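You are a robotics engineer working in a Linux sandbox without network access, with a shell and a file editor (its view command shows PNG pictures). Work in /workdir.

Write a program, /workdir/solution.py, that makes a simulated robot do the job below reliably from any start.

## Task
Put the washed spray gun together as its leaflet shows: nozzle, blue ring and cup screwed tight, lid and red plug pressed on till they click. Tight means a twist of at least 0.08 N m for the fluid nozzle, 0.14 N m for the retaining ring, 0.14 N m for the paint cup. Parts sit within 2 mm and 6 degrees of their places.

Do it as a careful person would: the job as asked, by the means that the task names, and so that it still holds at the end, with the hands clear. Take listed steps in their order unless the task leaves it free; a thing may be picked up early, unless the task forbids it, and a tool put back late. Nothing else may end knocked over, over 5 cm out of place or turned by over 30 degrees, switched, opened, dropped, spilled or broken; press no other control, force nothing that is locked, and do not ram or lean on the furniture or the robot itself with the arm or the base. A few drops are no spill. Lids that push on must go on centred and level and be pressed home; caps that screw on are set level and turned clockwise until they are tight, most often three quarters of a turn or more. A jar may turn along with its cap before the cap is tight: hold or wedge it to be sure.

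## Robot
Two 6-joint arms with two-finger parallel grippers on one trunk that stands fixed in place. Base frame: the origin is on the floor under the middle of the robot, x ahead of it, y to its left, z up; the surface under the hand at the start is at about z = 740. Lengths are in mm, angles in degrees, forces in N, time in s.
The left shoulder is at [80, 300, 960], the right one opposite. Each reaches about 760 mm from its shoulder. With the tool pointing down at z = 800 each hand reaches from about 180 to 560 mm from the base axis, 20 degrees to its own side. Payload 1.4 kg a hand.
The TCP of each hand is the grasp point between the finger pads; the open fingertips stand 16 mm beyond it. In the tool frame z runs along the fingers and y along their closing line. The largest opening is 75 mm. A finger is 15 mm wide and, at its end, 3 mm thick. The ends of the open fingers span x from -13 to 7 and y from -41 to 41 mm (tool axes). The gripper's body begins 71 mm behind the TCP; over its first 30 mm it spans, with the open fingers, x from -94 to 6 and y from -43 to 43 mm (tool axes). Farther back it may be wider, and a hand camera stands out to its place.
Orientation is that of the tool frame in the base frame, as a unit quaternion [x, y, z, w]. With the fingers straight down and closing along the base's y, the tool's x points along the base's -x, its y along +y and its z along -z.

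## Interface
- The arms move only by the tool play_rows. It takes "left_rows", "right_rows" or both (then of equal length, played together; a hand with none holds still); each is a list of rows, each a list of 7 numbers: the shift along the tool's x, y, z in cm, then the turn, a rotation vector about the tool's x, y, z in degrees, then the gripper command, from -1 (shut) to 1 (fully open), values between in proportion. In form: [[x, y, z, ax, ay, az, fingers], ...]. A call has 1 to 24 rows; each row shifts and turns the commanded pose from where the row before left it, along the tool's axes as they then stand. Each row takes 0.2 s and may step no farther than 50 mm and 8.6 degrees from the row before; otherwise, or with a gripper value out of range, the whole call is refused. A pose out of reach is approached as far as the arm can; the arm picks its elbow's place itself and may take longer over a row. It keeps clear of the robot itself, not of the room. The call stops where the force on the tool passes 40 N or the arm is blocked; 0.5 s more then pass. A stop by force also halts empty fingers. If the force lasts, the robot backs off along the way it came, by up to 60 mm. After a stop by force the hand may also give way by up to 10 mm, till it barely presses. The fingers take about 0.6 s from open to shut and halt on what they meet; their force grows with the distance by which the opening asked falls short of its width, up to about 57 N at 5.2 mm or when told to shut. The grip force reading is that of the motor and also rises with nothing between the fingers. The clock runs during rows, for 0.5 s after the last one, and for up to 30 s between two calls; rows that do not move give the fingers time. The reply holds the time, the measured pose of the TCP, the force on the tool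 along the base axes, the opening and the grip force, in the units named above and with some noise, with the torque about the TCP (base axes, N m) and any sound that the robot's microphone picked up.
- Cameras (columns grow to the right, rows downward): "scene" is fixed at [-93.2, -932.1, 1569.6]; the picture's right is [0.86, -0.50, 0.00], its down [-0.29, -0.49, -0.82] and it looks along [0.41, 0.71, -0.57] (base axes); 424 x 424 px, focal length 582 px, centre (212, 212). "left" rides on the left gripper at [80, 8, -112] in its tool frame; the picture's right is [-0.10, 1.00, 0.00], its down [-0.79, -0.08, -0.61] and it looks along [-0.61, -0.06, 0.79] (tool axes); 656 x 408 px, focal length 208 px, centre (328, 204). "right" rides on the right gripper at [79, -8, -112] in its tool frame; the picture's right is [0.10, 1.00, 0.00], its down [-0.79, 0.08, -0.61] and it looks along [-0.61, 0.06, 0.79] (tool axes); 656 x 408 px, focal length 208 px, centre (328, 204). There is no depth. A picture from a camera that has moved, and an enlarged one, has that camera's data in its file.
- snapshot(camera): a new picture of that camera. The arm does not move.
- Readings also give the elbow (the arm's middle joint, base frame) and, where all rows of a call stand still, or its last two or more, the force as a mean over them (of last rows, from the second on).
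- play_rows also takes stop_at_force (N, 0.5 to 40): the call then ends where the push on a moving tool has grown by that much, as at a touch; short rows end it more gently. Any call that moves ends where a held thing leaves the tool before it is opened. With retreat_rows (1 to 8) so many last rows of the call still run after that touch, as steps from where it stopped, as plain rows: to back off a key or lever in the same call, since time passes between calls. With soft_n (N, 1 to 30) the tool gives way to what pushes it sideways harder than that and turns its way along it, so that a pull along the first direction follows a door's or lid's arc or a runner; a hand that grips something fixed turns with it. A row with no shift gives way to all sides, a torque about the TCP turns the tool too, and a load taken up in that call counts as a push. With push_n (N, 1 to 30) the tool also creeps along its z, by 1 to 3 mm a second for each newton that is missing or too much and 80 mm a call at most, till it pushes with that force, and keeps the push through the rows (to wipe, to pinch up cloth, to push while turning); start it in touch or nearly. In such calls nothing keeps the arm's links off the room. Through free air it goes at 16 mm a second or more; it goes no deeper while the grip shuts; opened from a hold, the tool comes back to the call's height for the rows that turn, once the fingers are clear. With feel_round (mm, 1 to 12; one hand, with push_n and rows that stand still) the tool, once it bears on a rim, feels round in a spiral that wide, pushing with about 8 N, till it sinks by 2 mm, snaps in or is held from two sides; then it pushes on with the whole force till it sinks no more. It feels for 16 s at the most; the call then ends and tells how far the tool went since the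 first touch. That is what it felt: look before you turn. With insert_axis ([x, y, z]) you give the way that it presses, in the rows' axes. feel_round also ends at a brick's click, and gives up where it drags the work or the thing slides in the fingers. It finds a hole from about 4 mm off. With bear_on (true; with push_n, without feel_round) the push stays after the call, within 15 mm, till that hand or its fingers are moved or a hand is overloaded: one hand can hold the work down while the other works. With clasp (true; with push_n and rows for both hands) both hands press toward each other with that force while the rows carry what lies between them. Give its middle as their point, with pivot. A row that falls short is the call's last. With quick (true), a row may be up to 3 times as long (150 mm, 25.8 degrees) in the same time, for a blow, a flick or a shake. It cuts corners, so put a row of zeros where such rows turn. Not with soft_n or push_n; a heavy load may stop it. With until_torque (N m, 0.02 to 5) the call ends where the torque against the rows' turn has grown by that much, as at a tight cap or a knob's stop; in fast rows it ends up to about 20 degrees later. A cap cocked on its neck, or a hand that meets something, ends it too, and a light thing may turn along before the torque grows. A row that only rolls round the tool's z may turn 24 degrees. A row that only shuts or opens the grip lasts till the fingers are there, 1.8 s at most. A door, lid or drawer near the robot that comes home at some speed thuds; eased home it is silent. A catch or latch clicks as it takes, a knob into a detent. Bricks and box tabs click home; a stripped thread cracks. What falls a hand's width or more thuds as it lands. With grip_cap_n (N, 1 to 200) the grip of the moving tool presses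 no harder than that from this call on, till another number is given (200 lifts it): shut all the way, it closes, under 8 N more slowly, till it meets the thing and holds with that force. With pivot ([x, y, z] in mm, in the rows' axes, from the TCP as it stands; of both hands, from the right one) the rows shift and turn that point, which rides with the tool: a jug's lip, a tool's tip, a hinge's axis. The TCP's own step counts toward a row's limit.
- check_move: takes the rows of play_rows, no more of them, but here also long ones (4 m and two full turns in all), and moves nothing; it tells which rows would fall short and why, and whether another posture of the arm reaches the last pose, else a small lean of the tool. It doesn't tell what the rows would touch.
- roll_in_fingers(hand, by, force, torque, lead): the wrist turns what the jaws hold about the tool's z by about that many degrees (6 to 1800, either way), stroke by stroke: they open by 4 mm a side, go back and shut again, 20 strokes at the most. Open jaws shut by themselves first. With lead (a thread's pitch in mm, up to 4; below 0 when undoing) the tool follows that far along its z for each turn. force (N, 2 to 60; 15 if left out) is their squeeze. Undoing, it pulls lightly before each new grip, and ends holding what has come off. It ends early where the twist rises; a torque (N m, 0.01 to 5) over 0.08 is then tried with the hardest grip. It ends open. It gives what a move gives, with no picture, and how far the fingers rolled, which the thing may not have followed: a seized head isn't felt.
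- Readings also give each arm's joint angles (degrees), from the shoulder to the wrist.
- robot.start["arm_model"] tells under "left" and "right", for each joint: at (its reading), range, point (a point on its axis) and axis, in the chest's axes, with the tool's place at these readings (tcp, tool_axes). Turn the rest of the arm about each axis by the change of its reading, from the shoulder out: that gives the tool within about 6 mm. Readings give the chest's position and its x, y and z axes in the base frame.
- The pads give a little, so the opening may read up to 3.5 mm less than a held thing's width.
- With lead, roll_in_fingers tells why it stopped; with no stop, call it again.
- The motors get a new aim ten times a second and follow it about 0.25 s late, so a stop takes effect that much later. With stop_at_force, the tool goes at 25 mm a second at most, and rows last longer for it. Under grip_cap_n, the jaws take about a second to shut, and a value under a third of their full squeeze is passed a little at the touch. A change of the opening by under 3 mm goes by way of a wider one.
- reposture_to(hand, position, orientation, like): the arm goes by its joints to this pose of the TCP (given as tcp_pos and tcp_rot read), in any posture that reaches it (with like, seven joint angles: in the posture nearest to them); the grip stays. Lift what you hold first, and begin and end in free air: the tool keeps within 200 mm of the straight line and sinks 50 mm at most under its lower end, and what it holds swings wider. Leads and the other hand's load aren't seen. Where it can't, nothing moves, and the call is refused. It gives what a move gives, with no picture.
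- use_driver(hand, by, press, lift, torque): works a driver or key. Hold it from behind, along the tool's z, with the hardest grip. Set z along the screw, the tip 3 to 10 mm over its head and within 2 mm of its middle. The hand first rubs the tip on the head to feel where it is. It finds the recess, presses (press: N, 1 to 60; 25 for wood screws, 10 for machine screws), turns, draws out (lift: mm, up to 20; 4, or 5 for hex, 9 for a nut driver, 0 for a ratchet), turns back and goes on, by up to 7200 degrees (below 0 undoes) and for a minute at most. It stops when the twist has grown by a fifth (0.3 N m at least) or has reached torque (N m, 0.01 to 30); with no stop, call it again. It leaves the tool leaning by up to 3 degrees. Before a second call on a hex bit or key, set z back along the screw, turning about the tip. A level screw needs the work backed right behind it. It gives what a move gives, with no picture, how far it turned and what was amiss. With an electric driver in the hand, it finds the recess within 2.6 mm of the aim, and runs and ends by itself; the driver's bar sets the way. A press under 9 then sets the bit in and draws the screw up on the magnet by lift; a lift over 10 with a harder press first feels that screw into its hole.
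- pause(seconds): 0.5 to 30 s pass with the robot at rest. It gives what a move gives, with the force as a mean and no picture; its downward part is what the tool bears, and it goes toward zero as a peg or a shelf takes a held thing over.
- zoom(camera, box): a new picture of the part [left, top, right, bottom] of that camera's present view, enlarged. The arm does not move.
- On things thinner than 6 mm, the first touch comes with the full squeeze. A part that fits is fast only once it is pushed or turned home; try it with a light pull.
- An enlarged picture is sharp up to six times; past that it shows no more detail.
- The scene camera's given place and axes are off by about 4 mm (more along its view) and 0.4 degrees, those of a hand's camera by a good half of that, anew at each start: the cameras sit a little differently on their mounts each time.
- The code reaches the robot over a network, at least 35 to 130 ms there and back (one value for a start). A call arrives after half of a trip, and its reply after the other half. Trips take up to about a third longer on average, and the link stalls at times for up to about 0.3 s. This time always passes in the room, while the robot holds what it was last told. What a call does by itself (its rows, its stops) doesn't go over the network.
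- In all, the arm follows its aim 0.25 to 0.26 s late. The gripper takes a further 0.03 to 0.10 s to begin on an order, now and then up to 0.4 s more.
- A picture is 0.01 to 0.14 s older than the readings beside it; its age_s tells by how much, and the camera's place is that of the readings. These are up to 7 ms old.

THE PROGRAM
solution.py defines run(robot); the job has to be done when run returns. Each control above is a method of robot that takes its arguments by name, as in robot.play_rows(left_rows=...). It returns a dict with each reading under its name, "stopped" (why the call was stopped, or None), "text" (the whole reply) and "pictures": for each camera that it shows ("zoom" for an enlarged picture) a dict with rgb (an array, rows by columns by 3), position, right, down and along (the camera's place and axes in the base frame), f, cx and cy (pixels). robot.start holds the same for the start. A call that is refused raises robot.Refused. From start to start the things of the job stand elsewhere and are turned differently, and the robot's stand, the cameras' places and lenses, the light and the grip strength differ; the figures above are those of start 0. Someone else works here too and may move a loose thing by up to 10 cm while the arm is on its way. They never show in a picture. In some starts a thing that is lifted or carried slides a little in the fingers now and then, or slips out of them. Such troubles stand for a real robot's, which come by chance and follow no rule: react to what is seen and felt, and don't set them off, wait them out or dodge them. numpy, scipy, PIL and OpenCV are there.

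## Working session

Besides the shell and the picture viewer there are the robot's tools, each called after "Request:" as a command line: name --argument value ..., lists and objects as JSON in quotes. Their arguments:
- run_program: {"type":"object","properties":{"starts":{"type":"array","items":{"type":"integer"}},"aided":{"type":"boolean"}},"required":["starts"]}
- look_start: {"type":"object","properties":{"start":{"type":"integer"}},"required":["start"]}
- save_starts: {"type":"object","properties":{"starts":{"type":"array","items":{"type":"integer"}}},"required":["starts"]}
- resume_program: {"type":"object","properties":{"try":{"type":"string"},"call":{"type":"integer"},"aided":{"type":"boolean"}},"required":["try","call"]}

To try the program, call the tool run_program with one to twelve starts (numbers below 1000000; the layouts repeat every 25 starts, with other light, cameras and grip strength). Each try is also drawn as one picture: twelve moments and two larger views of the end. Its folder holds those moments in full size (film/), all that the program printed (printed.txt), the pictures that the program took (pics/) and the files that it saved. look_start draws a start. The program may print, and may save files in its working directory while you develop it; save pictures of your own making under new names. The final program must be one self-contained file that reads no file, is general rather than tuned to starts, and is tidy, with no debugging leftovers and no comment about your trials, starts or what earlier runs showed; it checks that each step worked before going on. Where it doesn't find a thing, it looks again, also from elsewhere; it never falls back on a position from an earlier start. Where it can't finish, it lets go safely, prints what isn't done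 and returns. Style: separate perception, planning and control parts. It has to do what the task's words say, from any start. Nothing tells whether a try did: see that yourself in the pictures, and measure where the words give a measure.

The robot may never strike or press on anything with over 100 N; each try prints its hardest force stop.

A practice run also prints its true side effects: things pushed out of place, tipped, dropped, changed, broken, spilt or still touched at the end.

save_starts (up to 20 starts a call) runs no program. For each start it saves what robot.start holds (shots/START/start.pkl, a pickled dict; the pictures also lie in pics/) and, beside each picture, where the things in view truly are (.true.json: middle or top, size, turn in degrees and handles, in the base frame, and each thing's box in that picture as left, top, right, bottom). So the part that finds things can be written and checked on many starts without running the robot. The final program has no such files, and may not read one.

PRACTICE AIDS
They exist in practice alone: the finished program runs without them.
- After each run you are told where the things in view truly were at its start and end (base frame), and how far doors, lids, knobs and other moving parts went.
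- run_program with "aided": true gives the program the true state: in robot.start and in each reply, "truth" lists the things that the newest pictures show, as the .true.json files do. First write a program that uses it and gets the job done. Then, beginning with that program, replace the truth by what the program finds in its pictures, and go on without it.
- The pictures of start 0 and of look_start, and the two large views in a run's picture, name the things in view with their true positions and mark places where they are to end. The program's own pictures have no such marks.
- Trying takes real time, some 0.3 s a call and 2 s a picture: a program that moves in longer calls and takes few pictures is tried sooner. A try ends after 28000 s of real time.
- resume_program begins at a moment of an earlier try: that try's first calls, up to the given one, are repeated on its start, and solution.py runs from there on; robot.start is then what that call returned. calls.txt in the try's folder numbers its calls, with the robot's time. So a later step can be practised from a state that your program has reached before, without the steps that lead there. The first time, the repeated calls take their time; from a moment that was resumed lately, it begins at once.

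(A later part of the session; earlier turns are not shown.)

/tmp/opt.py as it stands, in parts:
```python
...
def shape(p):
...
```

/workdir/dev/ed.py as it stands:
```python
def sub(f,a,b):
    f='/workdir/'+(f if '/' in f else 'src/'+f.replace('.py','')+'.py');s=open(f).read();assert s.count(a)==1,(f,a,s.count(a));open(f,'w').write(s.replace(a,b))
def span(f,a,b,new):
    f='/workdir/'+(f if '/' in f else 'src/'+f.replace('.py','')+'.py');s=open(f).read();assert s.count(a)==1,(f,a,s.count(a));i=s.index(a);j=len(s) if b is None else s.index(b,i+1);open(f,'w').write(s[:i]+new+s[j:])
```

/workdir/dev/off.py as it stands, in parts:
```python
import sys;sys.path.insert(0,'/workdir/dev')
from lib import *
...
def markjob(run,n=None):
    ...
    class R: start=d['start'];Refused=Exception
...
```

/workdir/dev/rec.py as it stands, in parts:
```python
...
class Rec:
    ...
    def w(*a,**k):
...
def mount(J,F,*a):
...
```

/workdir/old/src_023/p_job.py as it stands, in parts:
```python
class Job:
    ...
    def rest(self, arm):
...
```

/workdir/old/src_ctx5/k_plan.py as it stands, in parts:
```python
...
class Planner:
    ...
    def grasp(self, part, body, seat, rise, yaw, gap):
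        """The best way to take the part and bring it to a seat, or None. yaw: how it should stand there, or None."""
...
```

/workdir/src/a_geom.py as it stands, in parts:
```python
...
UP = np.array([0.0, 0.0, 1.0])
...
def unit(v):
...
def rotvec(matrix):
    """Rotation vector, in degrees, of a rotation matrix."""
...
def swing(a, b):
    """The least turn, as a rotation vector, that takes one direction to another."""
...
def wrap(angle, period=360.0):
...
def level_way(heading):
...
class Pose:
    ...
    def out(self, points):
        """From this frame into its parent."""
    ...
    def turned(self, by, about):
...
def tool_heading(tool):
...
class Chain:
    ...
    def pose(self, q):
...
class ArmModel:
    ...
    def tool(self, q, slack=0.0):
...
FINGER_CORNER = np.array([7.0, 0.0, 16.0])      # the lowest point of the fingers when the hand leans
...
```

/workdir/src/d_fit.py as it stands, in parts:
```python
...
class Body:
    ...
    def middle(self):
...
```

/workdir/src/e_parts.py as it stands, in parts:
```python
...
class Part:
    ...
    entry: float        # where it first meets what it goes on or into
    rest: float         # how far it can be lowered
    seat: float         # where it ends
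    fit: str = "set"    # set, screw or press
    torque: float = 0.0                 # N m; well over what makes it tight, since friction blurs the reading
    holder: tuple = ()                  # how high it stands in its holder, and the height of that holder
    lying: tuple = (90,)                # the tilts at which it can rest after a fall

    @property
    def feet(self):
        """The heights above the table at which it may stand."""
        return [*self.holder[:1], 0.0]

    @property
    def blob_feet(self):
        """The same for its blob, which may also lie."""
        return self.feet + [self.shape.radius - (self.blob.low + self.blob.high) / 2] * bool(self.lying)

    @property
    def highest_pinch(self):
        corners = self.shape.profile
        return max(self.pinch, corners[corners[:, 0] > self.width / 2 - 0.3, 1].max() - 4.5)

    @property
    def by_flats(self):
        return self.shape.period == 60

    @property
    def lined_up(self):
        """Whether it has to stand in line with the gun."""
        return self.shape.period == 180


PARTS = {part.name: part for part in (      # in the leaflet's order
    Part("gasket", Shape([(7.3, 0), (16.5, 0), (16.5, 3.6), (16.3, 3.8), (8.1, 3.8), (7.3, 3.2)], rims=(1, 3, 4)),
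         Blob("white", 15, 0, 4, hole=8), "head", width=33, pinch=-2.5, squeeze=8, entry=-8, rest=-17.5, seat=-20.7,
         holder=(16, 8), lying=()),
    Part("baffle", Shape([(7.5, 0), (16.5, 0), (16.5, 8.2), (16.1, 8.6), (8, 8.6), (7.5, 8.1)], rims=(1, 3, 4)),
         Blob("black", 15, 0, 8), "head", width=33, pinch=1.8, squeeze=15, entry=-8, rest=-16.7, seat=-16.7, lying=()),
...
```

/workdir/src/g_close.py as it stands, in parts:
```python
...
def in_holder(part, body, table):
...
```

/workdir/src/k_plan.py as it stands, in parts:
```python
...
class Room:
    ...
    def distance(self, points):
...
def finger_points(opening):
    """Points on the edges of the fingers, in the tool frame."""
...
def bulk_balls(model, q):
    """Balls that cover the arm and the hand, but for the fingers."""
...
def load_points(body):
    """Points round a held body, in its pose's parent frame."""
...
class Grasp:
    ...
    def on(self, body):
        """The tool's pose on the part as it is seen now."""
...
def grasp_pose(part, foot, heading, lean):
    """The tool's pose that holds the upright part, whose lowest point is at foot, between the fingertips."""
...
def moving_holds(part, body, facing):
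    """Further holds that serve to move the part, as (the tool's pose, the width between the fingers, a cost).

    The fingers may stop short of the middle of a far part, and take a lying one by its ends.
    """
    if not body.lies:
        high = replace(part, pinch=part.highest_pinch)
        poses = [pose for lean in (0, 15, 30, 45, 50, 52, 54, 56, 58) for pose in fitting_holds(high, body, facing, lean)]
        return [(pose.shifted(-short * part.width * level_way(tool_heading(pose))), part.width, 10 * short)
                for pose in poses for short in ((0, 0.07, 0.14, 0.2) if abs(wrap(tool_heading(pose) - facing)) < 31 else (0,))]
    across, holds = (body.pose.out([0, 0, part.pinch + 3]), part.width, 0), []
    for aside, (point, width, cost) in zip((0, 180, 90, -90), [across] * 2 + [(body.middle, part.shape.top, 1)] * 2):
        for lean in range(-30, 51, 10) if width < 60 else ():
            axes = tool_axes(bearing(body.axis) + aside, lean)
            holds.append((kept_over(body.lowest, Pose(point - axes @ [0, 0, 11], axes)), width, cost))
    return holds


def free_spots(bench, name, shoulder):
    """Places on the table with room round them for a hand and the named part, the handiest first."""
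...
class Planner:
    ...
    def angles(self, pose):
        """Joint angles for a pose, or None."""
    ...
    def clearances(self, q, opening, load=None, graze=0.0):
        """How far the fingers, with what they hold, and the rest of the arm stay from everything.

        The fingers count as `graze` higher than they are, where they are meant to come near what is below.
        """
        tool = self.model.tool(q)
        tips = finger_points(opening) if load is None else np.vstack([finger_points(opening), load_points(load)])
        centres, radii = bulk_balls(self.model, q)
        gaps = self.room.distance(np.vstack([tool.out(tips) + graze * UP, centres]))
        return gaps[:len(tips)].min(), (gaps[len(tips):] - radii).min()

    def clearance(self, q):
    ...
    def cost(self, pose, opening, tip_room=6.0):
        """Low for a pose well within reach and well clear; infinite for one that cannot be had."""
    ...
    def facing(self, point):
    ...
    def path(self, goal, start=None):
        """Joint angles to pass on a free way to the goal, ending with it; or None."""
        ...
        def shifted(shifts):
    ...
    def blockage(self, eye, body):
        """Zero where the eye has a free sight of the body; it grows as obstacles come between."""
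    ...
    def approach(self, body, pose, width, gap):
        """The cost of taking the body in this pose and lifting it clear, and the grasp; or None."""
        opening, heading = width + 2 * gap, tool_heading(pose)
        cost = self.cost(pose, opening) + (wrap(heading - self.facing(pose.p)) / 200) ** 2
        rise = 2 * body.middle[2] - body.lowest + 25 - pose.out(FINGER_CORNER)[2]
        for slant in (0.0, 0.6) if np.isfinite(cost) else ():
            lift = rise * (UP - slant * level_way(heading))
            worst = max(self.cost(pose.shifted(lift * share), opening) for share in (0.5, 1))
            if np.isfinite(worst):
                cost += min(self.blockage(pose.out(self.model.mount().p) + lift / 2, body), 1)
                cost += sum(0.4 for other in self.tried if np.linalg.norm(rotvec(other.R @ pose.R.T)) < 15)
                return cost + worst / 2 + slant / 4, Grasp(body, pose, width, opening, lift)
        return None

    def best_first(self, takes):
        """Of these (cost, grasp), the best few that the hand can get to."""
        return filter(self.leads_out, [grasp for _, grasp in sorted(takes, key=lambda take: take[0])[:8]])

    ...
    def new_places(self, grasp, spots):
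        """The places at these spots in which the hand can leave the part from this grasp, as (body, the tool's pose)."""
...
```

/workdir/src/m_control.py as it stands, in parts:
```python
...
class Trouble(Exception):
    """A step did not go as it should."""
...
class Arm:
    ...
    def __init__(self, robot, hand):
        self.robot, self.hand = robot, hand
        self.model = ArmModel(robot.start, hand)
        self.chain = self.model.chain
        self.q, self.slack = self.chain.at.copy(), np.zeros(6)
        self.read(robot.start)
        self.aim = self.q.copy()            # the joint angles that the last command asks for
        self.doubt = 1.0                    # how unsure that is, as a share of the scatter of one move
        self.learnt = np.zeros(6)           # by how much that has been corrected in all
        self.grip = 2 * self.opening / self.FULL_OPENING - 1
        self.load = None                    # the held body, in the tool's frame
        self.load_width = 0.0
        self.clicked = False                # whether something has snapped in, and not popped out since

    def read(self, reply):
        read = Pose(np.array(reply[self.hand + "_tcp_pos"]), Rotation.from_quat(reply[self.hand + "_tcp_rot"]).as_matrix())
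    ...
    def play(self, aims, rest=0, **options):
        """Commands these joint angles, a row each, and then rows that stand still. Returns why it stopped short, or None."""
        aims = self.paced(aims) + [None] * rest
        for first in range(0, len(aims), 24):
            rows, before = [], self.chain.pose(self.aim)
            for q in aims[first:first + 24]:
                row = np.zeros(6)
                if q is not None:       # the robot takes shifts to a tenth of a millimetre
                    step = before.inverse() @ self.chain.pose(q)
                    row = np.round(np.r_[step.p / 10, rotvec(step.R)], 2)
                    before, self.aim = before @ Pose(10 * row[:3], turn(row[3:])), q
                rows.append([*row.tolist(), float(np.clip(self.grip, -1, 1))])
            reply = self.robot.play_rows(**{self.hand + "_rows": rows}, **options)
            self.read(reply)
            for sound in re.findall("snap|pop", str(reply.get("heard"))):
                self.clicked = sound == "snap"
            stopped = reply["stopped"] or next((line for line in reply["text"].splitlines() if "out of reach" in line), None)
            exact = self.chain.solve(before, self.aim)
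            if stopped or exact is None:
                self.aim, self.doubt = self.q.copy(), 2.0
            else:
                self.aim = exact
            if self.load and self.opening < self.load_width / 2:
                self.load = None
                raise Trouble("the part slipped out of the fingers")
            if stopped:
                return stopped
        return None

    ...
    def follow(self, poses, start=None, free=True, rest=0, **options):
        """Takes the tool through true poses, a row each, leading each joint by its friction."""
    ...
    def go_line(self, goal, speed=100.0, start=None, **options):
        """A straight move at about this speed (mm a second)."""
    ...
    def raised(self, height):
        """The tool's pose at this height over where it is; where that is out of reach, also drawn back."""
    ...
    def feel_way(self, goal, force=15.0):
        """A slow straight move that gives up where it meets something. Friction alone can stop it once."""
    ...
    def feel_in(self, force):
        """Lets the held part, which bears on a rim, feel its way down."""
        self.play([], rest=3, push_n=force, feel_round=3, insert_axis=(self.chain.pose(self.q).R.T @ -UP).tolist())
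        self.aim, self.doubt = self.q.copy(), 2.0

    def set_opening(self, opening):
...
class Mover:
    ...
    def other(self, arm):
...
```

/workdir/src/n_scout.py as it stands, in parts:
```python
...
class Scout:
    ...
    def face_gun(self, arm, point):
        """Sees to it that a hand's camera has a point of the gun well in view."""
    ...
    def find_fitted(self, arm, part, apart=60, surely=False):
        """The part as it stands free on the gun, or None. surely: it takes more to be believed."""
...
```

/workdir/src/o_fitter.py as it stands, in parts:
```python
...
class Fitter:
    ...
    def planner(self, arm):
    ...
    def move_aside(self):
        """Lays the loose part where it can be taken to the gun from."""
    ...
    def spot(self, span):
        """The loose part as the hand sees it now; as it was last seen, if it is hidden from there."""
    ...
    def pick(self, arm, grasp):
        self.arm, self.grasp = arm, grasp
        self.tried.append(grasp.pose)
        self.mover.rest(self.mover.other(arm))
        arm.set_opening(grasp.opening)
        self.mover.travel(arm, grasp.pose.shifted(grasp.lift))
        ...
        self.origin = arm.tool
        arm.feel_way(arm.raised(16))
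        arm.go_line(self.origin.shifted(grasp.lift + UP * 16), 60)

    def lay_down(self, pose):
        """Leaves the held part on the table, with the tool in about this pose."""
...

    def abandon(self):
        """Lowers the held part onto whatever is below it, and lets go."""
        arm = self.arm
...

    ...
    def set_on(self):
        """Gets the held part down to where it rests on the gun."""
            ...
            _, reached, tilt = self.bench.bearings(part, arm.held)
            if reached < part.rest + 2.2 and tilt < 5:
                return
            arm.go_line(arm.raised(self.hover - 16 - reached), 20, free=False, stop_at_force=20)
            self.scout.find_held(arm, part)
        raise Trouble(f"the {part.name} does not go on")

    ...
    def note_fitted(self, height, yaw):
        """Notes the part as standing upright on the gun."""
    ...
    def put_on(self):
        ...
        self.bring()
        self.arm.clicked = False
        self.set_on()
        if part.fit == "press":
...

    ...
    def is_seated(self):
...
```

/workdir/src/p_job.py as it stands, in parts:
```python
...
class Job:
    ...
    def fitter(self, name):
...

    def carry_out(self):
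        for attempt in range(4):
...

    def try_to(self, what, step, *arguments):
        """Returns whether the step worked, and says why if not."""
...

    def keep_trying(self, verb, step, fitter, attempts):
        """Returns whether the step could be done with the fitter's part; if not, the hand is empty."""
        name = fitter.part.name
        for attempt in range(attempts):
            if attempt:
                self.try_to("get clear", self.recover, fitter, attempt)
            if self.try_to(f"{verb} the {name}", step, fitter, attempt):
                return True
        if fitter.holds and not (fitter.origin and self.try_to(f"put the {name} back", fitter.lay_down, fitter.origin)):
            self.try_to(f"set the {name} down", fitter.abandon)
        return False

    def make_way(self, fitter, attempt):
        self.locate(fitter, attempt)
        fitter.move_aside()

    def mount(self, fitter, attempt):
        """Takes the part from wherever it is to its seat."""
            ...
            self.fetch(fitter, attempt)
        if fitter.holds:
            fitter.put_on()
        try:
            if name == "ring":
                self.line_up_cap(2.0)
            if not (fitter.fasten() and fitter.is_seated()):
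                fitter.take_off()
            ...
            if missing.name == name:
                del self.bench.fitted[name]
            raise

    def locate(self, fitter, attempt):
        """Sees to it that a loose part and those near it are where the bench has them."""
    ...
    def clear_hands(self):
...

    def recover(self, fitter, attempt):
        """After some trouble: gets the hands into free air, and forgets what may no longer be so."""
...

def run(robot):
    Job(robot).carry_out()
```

```bash
cd /workdir && cat > /tmp/e.py <<'E'
import sys;sys.path.insert(0,'/workdir/dev')
from ed import *
span('k_plan','''        high = replace(part, pinch=part.highest_pinch)''','''    across, holds =''','''        high, width = replace(part, pinch=part.highest_pinch), 2 * part.shape.radius if part.by_flats else part.width
        return [(grasp_pose(high, body.pose.p - short * width * level_way(heading), heading, lean).turned(swing(UP, body.axis), body.pose.p), width, 10 * short)
                for lean in (0, 15, 30, 40, 45, 50, 53, 56, 58) for heading in facing + np.arange(-110, 111, 10) for short in (0, 0.07, 0.14, 0.2)]
''')
sub('k_plan','''    The fingers may stop short of the middle of a far part, and take a lying one by its ends.''','''    The fingers may stop short of the middle of a part, and take a lying one by its ends.''')
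sub('k_plan','''        The fingers count as `graze` higher than they are, where they are meant to come near what is below.
''','''        The ends of the fingers count as `graze` higher than they are, where they are meant to come near what is below.
''')
sub('k_plan','''        tips = finger_points(opening) if load is None else np.vstack([finger_points(opening), load_points(load)])
        centres, radii = bulk_balls(self.model, q)
        gaps = self.room.distance(np.vstack([tool.out(tips) + graze * UP, centres]))
''','''        tips = tool.out(finger_points(opening) if load is None else np.vstack([finger_points(opening), load_points(load)]))
        tips[:, 2] = np.maximum(tips[:, 2], tips[:, 2].min() + graze)
        centres, radii = bulk_balls(self.model, q)
        gaps = self.room.distance(np.vstack([tips, centres]))
''')
span('k_plan','''        cost = self.cost(pose, opening) + (wrap''','''    def best_first''','''        cost = self.cost(pose, opening, gap) + (wrap(heading - self.facing(pose.p)) / 200) ** 2
        rise, back = 2 * body.middle[2] - body.lowest + 25 - pose.out(FINGER_CORNER)[2], -level_way(heading)
        lifts = [rise * UP, rise * (UP + 0.6 * back), 18 * UP + (body.shape.radius + 35) * back]
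        for rank, lift in enumerate(lifts if np.isfinite(cost) else ()):
            worst = max(self.cost(pose.shifted(lift * share), opening, gap) for share in (0.25, 0.5, 1))
            if np.isfinite(worst):
                cost += min(self.blockage(pose.out(self.model.mount().p) + lift / 2, body), 1)
                cost += sum(0.4 for other in self.tried if np.linalg.norm(rotvec(other.R @ pose.R.T)) < 15)
                return cost + worst / 2 + 0.15 * rank ** 2, Grasp(body, pose, width, opening, lift)
        return None

''')
sub('o_fitter','''        arm.feel_way(arm.raised(16))
        arm.go_line(self.origin.shifted(grasp.lift + UP * 16), 60)
''','''        arm.feel_way(arm.raised(16) if in_holder(self.part, body, self.bench.table) else self.origin.shifted(16 * unit(grasp.lift) + UP))
        arm.go_line(self.origin.shifted(grasp.lift + UP * 16), 60)
''')
sub('m_control','''        self.play([], rest=3, push_n=force, feel_round=3, insert_axis=(self.chain.pose(self.q).R.T @ -UP).tolist())
        self.aim, self.doubt = self.q.copy(), 2.0
''','''        stopped = self.play([], rest=3, push_n=force, feel_round=3, insert_axis=(self.chain.pose(self.q).R.T @ -UP).tolist())
        self.aim, self.doubt = self.q.copy(), 2.0
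        for depth in (1.5, 3, 4.5):     # a search that runs out leaves the command far astray; only a stop sets it right
            stopped = stopped or self.follow([self.tool.shifted(-UP * depth)], free=False, stop_at_force=0.5)
''')
E
python3 /tmp/e.py && cat > /tmp/a.py <<'E'
import sys;sys.path.insert(0,'/workdir/dev')
from off import *
J=markjob('44_24',195);F=J.fitter('nozzle');B=J.bench;b=B.loose['nozzle'];part=PARTS['nozzle']
for f in (F.way_to_gun,F.way_to_move):
    t=time.time();w=f(b);print(time.time()-t)
    if w:
        arm,g=w[:2];P=F.planner(arm)
        print(arm.hand,tool_heading(g.pose),np.degrees(np.arccos(-g.pose.R[2,2])),g.opening,g.lift,g.pose.out(FINGER_CORNER)-b.pose.p,[np.round(P.clearances(P.angles(g.pose.shifted(g.lift*s)),g.opening,graze=4),1) for s in (0,.25,.5,1)])
E
python3 /tmp/a.py
```

```text
0.43601560592651367
3.8153128623962402
left -18.5872017124387 52.99999999999999 33.93931022920579 [-23.83   8.01  41.9 ] [0.  0.  5.5] [array([3.4, 9.1]), array([ 7.6, 19.5]), array([11.4, 30. ]), array([22., 51.])]
```

```bash
cd /workdir && cat > /tmp/e.py <<'E'
import sys;sys.path.insert(0,'/workdir/dev')
from ed import *
sub('m_control','''and not popped out since
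''','''and not popped out since
        self.thudded = False                # whether something has been heard to fall
''')
sub('m_control','''            for sound in re.findall("snap|pop", str(reply.get("heard"))):
                self.clicked = sound == "snap"
''','''            self.thudded |= "thud" in str(reply.get("heard"))
            for sound in re.findall("snap|pop", str(reply.get("heard"))):
                self.clicked = sound == "snap"
''')
sub('o_fitter','''            if reached < part.rest + 2.2 and tilt < 5:
                return
            arm.go_line(arm.raised(self.hover - 16 - reached), 20, free=False, stop_at_force=20)
''','''            if reached < part.rest + 2.2 and tilt < 5 and not arm.thudded:
                return
            arm.go_line(arm.raised(self.hover - 16 - reached), 20, free=False, stop_at_force=20)
            if arm.thudded:
                raise Trouble("something has fallen")
''')
sub('o_fitter','''        self.arm.clicked = False
        self.set_on()''','''        self.arm.clicked = self.arm.thudded = False
        self.set_on()''')
sub('o_fitter','''    def abandon(self):''','''    def put_away(self):
        """Leaves the held part where it was taken from, or else at a free spot."""
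        spots = free_spots(self.bench, self.part.name, self.arm.chain.shoulder)
        pose = self.origin or next((pose for _, pose in self.planner(self.arm).new_places(self.grasp, spots)), None)
        if pose is None:
            raise Trouble(f"there is no place for the {self.part.name}")
        self.lay_down(pose)

    def abandon(self):''')
span('p_job','    def carry_out(self):','    def try_to(','''    @property
    def to_do(self):
        return [name for name in PARTS if name not in self.done]

    def carry_out(self):
        for attempt in range(4):
            if not self.bench.places:
                self.try_to("look over the bench", self.scout.survey, attempt)
        for _ in range(len(PARTS) + 4):     # a part that has come off again is fitted anew
            if not (self.bench.places and self.to_do and self.fit(self.to_do[0])):
                break
        if self.to_do:
            print("Not fitted:", ", ".join(self.to_do))
        else:
            self.try_to("line up the air cap", self.line_up_cap, 3.5)
        self.try_to("take the hands away", self.clear_hands)

    def fit(self, name):
        """Fits a part, after moving aside those that it would bar. Returns whether the job can go on."""
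        fitter = self.fitter(name)
        for other in list(filter(fitter.bars, self.bench.loose)):
            self.keep_trying("move", self.make_way, self.fitter(other), 3)
        self.keep_trying("fit", self.mount, fitter, 8)
        return self.to_do[:1] != [name]

''')
span('p_job','    def keep_trying(','    def make_way(','''    def keep_trying(self, verb, step, fitter, attempts):
        """Tries a step with the fitter's part till it works, or an earlier part has to be done again. Ends with the hand empty."""
        name, done = fitter.part.name, list(self.done)
        for attempt in range(attempts):
            if self.done != done or self.try_to(f"{verb} the {name}", step, fitter, attempt):
                break
            self.try_to("get clear", self.recover, fitter, attempt % 2 or attempt == attempts - 1)
        if fitter.holds:
            self.try_to(f"set the {name} down", fitter.abandon)

''')
sub('p_job','''        self.locate(fitter, attempt)
        fitter.move_aside()

    def mount''','''        if fitter.holds:
            raise Trouble("the hand is not free")
        self.locate(fitter, attempt)
        fitter.move_aside()

    def mount''')
sub('p_job','''                del self.bench.fitted[name]
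            raise
''','''                del self.bench.fitted[name]
            raise
        self.done.append(name)
''')
span('p_job','    def recover(','def run(','''    def recover(self, fitter, afresh):
        """After some trouble: gets the hands into free air, and forgets what may no longer be so. afresh: a held part is put away."""
        arm, part, at_gun = fitter.arm, fitter.part, fitter.at_gun
        if fitter.holds:
            if self.mover.planner(arm).clearance(arm.q) < 10:
                arm.lift(25, 20)
            self.mover.rest(self.mover.other(arm))
            if fitter.grasp.span and not afresh and not arm.thudded:
                return
            fitter.put_away()
        self.bench.loose.pop(part.name, None)
        if fitter.at_gun:       # it may have fallen onto its place
            fitter.note_fitted(part.rest, 0.0)
            self.clear_hands()
            self.scout.face_gun(arm, fitter.seat)
            if not self.scout.find_fitted(arm, part, surely=True):
                del self.bench.fitted[part.name]
        self.clear_hands()
        beneath = [name for name in self.done if PARTS[name].place == part.place]
        if at_gun and beneath and part.name not in self.bench.fitted:
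            self.check_again(beneath[-1])

    def check_again(self, name):
        """Takes a part off the list of those done, if it no longer sits as it should."""
        fitter = self.fitter(name)
        self.scout.face_gun(fitter.arm, fitter.seat)
        try:
            if fitter.is_seated():
                return
        except Missing:
            del self.bench.fitted[name]
        self.done.remove(name)


''')
E
python3 /tmp/e.py && sed -n 1,80p src/p_job.py
```

```text
# =====================================================================================
# The job
# =====================================================================================

class Job:
    def __init__(self, robot):
        self.bench = Bench(table=740.0)
        self.mover = Mover(robot, self.bench)
        self.scout = Scout(self.mover, self.bench)
        self.mishaps = (Trouble, robot.Refused, ValueError)
        self.done = []

    def fitter(self, name):
        return Fitter(self.mover, self.scout, self.bench, PARTS[name])

    @property
    def to_do(self):
        return [name for name in PARTS if name not in self.done]

    def carry_out(self):
        for attempt in range(4):
            if not self.bench.places:
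                self.try_to("look over the bench", self.scout.survey, attempt)
        for _ in range(len(PARTS) + 4):     # a part that has come off again is fitted anew
            if not (self.bench.places and self.to_do and self.fit(self.to_do[0])):
                break
        if self.to_do:
            print("Not fitted:", ", ".join(self.to_do))
        else:
            self.try_to("line up the air cap", self.line_up_cap, 3.5)
        self.try_to("take the hands away", self.clear_hands)

    def fit(self, name):
        """Fits a part, after moving aside those that it would bar. Returns whether the job can go on."""
        fitter = self.fitter(name)
        for other in list(filter(fitter.bars, self.bench.loose)):
            self.keep_trying("move", self.make_way, self.fitter(other), 3)
        self.keep_trying("fit", self.mount, fitter, 8)
        return self.to_do[:1] != [name]

    def try_to(self, what, step, *arguments):
        """Returns whether the step worked, and says why if not."""
        try:
            step(*arguments)
            return True
        except self.mishaps as mishap:
            print(f"Could not {what}: {mishap}")
            return False

    def keep_trying(self, verb, step, fitter, attempts):
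        """Tries a step with the fitter's part till it works, or an earlier part has to be done again. Ends with the hand empty."""
        name, done = fitter.part.name, list(self.done)
        for attempt in range(attempts):
            if self.done != done or self.try_to(f"{verb} the {name}", step, fitter, attempt):
                break
            self.try_to("get clear", self.recover, fitter, attempt % 2 or attempt == attempts - 1)
        if fitter.holds:
            self.try_to(f"set the {name} down", fitter.abandon)

    def make_way(self, fitter, attempt):
        if fitter.holds:
            raise Trouble("the hand is not free")
        self.locate(fitter, attempt)
        fitter.move_aside()

    def mount(self, fitter, attempt):
        """Takes the part from wherever it is to its seat."""
        name = fitter.part.name
        if not fitter.holds and name not in self.bench.fitted:
            self.fetch(fitter, attempt)
        if fitter.holds:
            fitter.put_on()
        try:
            if name == "ring":
                self.line_up_cap(2.0)
            if not (fitter.fasten() and fitter.is_seated()):
                fitter.take_off()
                raise Trouble("it did not get to its seat")
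```

```bash
cd /workdir && ls && wc -l src/*.py && cat build.sh && cat dev/x.py && cat dev/rec.py
```

```text
build.sh
cache
dev
old
pics
runs
shots
solution.py
src
start0
   302 src/a_geom.py
   142 src/b_calib.py
    84 src/c_table.py
   320 src/d_fit.py
   118 src/e_parts.py
   155 src/f_survey.py
   100 src/g_close.py
    51 src/h_bench.py
   370 src/k_plan.py
   321 src/m_control.py
   224 src/n_scout.py
   373 src/o_fitter.py
   167 src/p_job.py
  2727 total
cd /workdir
if [ "$1" = final ]; then cat src/*.py > solution.py; else cat src/*.py dev/rec.py ${1:-dev/x.py} > solution.py; fi
python3 -c "import ast;ast.parse(open('/workdir/solution.py').read())"
RESUME=None

import pickle,glob,traceback,time,functools
from PIL import Image
np.set_printoptions(precision=2,suppress=True,linewidth=250)
LOG=[];VIEWS=[];BASE=[0];SHOTS=[];DEPTH=[0];CUR={};LF=[None]
def log(*a):
    if LF[0] is None: LF[0]=open('log.txt','w')
    print('%4d'%(BASE[0]+len(LOG))+' '*DEPTH[0],*a,file=LF[0],flush=True)
class Rec:
    def __init__(s,robot,start=None): s.r=robot; s.start=start or robot.start; s.Refused=robot.Refused; s.truth=robot.start.get('truth')
    def __getattr__(s,n):
        f=getattr(s.r,n)
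        def g(**k):
            o=f(**k)
            LOG.append((n,k,{a:b for a,b in o.items() if a!='pictures'}))
            if 'truth' in o: s.truth=o['truth']
            if 'left the tool' in o.get('text',''): log('EVENT slip',[tr(n) for n in PARTS if n not in CUR['J'].done][:1])
            for l in o.get('text','').split('\n'):
                if l and not l.startswith(('t:','left_','right_','chest','picture','zoom','taken')) and 'allow a turn' not in l and 'first touch' not in l and 'cx and cy' not in l and 'taken' not in l: log('   >>',l[:160].replace('; the commanded pose is now the measured one',''))
            return o
        return g
_pic=Arm.picture
def _picture(s,box=None):
    v=_pic(s,box); v.call=BASE[0]+len(LOG); VIEWS.append(v)
    for o in VIEWS[:-45]: o.rgb=None
    return v
Arm.picture=_picture
def SHAPES(): return {**{n:p.shape for n,p in PARTS.items()},'head':HEAD,'inlet':INLET}
def sname(sh): return next((n for n,s in SHAPES().items() if s is sh),None)
def plain(o):
    if isinstance(o,Shape): return ('S',sname(o),o.profile)
    if type(o).__name__ in ('Pose','Body','Obstacle','Grasp','Palette','Bench','Stack'): return ('O',type(o).__name__,{k:plain(v) for k,v in vars(o).items()})
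    if isinstance(o,dict): return {k:plain(v) for k,v in o.items()}
    if isinstance(o,list): return [plain(v) for v in o]
    return o
def unplain(o):
    if isinstance(o,tuple) and o and isinstance(o[0],str):
        if o[0]=='S': return SHAPES()[o[1]] if o[1] else Shape(o[2],rims=())
        if o[0]=='O': c=globals()[o[1]];x=c.__new__(c);vars(x).update(unplain(o[2]));return x
    if isinstance(o,dict): return {k:unplain(v) for k,v in o.items()}
    if isinstance(o,list): return [unplain(v) for v in o]
    return o
def mark(J,tag):
    n=BASE[0]+len(LOG);log('== mark',tag,'call',n,'t',LOG and LOG[-1][2].get('t'),'cpu',round(time.process_time()))
    st={k:v for k,v in J.mover.arms[0].robot.start.items()}
    st['pictures']={k:{**v,'rgb':np.zeros_like(v['rgb'])} for k,v in st['pictures'].items()}
    import gzip
    pickle.dump(dict(n=n,start=st,anchors=J.scout.anchors,bench=plain(vars(J.bench)),job={k:plain(v) for k,v in vars(J).items() if k not in('bench','mover','scout','mishaps')},arms=[plain({**{k:v for k,v in vars(a).items() if k not in('robot','model','chain')},'params':a.model.params,'stand':a.model.stand,'trim':a.model.trim}) for a in J.mover.arms]),gzip.open(f'mark_{n}.pkl','wb'))
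def restore(robot,run,n):
    import gzip
    d=pickle.load(gzip.open(f'/workdir/runs/{run}/mark_{n}.pkl','rb'));BASE[0]=d['n']
    J=Job(Rec(robot,d['start']));vars(J.bench).update(unplain(d['bench']));vars(J).update(unplain(d['job']));J.scout.anchors=d['anchors']
    for a,v in zip(J.mover.arms,d['arms']):
        v=unplain(v);a.model.params=v.pop('params');a.model.stand=v.pop('stand');a.model.trim=v.pop('trim');vars(a).update(v)
    return J
def show(views,bodies,text=''):
    for v in views:
        im=v.rgb.copy()
        for b,col in zip(bodies,[(255,0,255),(0,255,255)]+[(255,255,0)]*9):
            _,px,_=seen_outline(v,b,1.2,[o for o in bodies if o is not b])
            for p in px: cv2.circle(im,tuple(np.round(p*16).astype(int).tolist()),12,col,-1,cv2.LINE_AA,4)
        im=np.ascontiguousarray(im[::-1,::-1]);cv2.putText(im,f'{v.call} {text}',(4,22),0,.7,(255,255,0),2)
        Image.fromarray(im).save(f'shot{v.call:04d}.jpg',quality=88)
def dump():
    vs=[dict(f=v.f,centre=v.centre,hand=v.hand,q=v.q,slack=v.slack,opening=v.opening,tool=(v.tool.p,v.tool.R),camera=(v.camera.p,v.camera.R),call=v.call,foreign=v.foreign and (v.foreign[0].p,v.foreign[0].R,v.foreign[1])) for v in VIEWS]
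    pickle.dump(dict(log=LOG,views=vs,cases=CASES),open('log.pkl','wb'))
CASES=[]
TN={'gasket':'head gasket','baffle':'air baffle','nozzle':'fluid nozzle','air cap':'air cap','ring':'retaining ring','filter':'stick filter','cup':'paint cup','strainer':'paint strainer','lid':'cup lid','plug':'vent plug'}
def tr(name):
    t=[t for t in CUR['J'].mover.arms[0].robot.truth or [] if TN.get(name)==t['name']]
    return 'TRUE %d %d %d y%d t%d'%(*t[0]['centre'][:2],t[0]['foot_top_z'][0],t[0]['yaw'],t[0]['tilt']) if t else ''
def short(o):
    if isinstance(o,Fit): return f'Fit({short(o.body)} s{o.support:.2f} n{o.count})'
    if isinstance(o,Body): return f'{sname(o.shape)}{o.pose.p} y{o.yaw:.1f} t{angle_between(o.axis,UP):.1f}'
    if isinstance(o,Part): return o.name
    if isinstance(o,Arm): return o.hand
    if isinstance(o,Grasp): return f'Grasp({short(o.body)} take {tool_heading(o.pose):.0f} lean {np.degrees(np.arctan2(o.pose.R[:,2]@level_way(tool_heading(o.pose)),-o.pose.R[2,2])):.0f} open {o.opening} lift {o.lift} put {o.put:.0f} span {np.array(o.span).round()})'
    if isinstance(o,Pose): return f'P{o.p}'
    if isinstance(o,(float,np.floating)): return f'{o:.2f}'
    if isinstance(o,(list,tuple)): return '['+' '.join(short(x) for x in o[:4])+']'
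    if isinstance(o,(int,str,bool,np.bool_,np.ndarray,np.integer)) or o is None: return str(o)
    return '_'
def trace(owner,name,after=None,enter=False):
    g=globals();f=g[name] if owner is None else getattr(owner,name,None)
    if f is None: return
    @functools.wraps(f)
    def w(*a,**k):
        if enter: log(name,*[short(x) for x in a[owner is not None:]]);DEPTH[0]+=1
        try: r=f(*a,**k)
        except Trouble as e: log('!!',name,e);raise
        finally: DEPTH[0]-=enter
        if after:
            t=after(r,*a,**k)
            if t is not None: log(name+':',t)
        return r
    if owner is None: g[name]=w
    else: setattr(owner,name,w)
def rel(part,body):
    b=CUR['J'].bench;return f'{body.pose.p-b.over_place(part,0)} tilt {body.axis[:2]/RAD}'+(f' line {b.out_of_line(body):.1f}' if part.lined_up else '')
def st(F):
    a=F.arm;return (rel(F.part,a.held) if a.load else '')+f' F{a.force} T{a.torque[2]} op{a.opening} '+tr(F.part.name)
def _spot(r,view,palette,part,guess,span,*a):
    show([view],[r.body if r else guess],part.name+(' %.2f'%r.support if r else ' NONE'))
    return f'{part.name} {view.hand} guess {guess.pose.p} -> '+(f'{r.body.pose.p-guess.pose.p} y{r.body.yaw:.0f} s{r.support:.2f} n{r.count} c{CUR.get("c",0):.2f} ' if r else f'NONE ({short(CUR.get("fit"))} c{CUR.get("c",0):.2f}) ')+tr(part.name)
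trace(None,'spot_part',_spot)
trace(None,'colour_match',lambda r,*a:CUR.update(c=r))
trace(None,'refine',lambda r,*a,**k:CUR.update(fit=r))
trace(None,'spot_place',lambda r,views,*a:(show(views,[r.body]),short(r))[1])
trace(None,'anchor',lambda r,view,place,span,*a:f'{view.hand} {r} span {span:.1f} s{CUR["fit"].support:.2f} n{CUR["fit"].count}')
def _relate(r,views,trials,spans,others):
    n=sname(r.body.shape);show(views,[r.body,others[-1]],n+' %.2f'%r.support)
    CASES.append(dict(calls=[v.call for v in views],trials=plain(trials),spans=spans,others=plain(others),out=plain(r.body),truth=tr(n)))
    return f'{n} {rel(PARTS[n],r.body)} moved {r.body.pose.p-trials[0].pose.p} s{r.support:.2f} n{r.count} {tr(n)}'
trace(None,'relate',_relate)
for n in ('survey','find_gun','find_parts','all_in_place'): trace(Scout,n,enter=True)
trace(Scout,'calibrate',lambda r,s,v:f'{len(v)} views table {s.bench.table:.1f} boards {len(s.bench.boards)}')
trace(Scout,'find_parts',lambda r,s,v:'clutter '+' '.join(str(np.r_[o.pose.p[:2],2*np.array(o.half)].astype(int)) for o in s.bench.clutter))
trace(Scout,'aim_camera',lambda r,s,arm,point,*a:f'{arm.hand} {r} heading {bearing(point-arm.wide_view().camera.p):.0f} dist {np.linalg.norm(point-arm.wide_view().camera.p):.0f}')
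for n in ('way_to_gun','way_to_move'): trace(Fitter,n,lambda r,F,*a:short(r))
trace(None,'spot_fallen',lambda r,views,pal,part,place,*a:(show(views,[r.body] if r else [],part.name+' fallen'),f'{part.name} {place} {short(r)} '+(f'h{bearing(r.body.axis):.0f} ' if r else '')+tr(part.name))[1])
trace(Arm,'feel_in',lambda r,a,*x:f'F{a.force}')
for n in ('take_off','lay_down','grip_fitted','pick','bring','set_on','line_up','lower','press_home','start_thread','let_go','strokes','is_seated'): trace(Fitter,n,lambda r,F,*a,**k:short(r)+' '+st(F),enter=n not in('lower','let_go'))
trace(Fitter,'stroke',lambda r,F,pose,body,angle,gently:f'asked {angle:.0f} turned {r[0]:.0f} {r[1]} end F{LOG[-2][2][F.arm.hand+"_force"]} T{LOG[-2][2][F.arm.hand+"_wrist_torque"][2]} op{LOG[-2][2][F.arm.hand+"_opening"]} '+tr(F.part.name)+(' cap '+tr('air cap') if F.part.name=='ring' else ''))
trace(Arm,'take',lambda r,a,part,body:f'op{a.opening} F{a.force}')
trace(Arm,'settle',lambda r,a,*x,**k:None if np.linalg.norm(r)<1.7 else f'miss {r} F{a.force}')
trace(Job,'recover',enter=True);trace(Job,'make_way',enter=True);trace(Fitter,'abandon',enter=True)
trace(Planner,'best_turning',lambda r,*a:short(r))
_mount=Job.mount
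def mount(J,F,*a):
    name=F.part.name
    if not F.holds and name not in J.bench.fitted: mark(J,name)
    log('MOUNT',name,*a);DEPTH[0]=1
    try: return _mount(J,F,*a)
    except Trouble as e: log('!! TROUBLE',name,e);raise
    except Exception: log('!! Error',traceback.format_exc());raise
    finally: DEPTH[0]=0
Job.mount=mount
_init=Job.__init__
def _jinit(J,robot): _init(J,robot);CUR['J']=J
Job.__init__=_jinit
_run=run
def run(robot):
    try:
        if RESUME: restore(robot,*RESUME).carry_out()
        else: _run(Rec(robot))
    except Exception: t=traceback.format_exc();log(t);print(t[-90:])
    log('END cpu',round(time.process_time()),CUR['J'].done);print('done',len(CUR['J'].done));dump()
```

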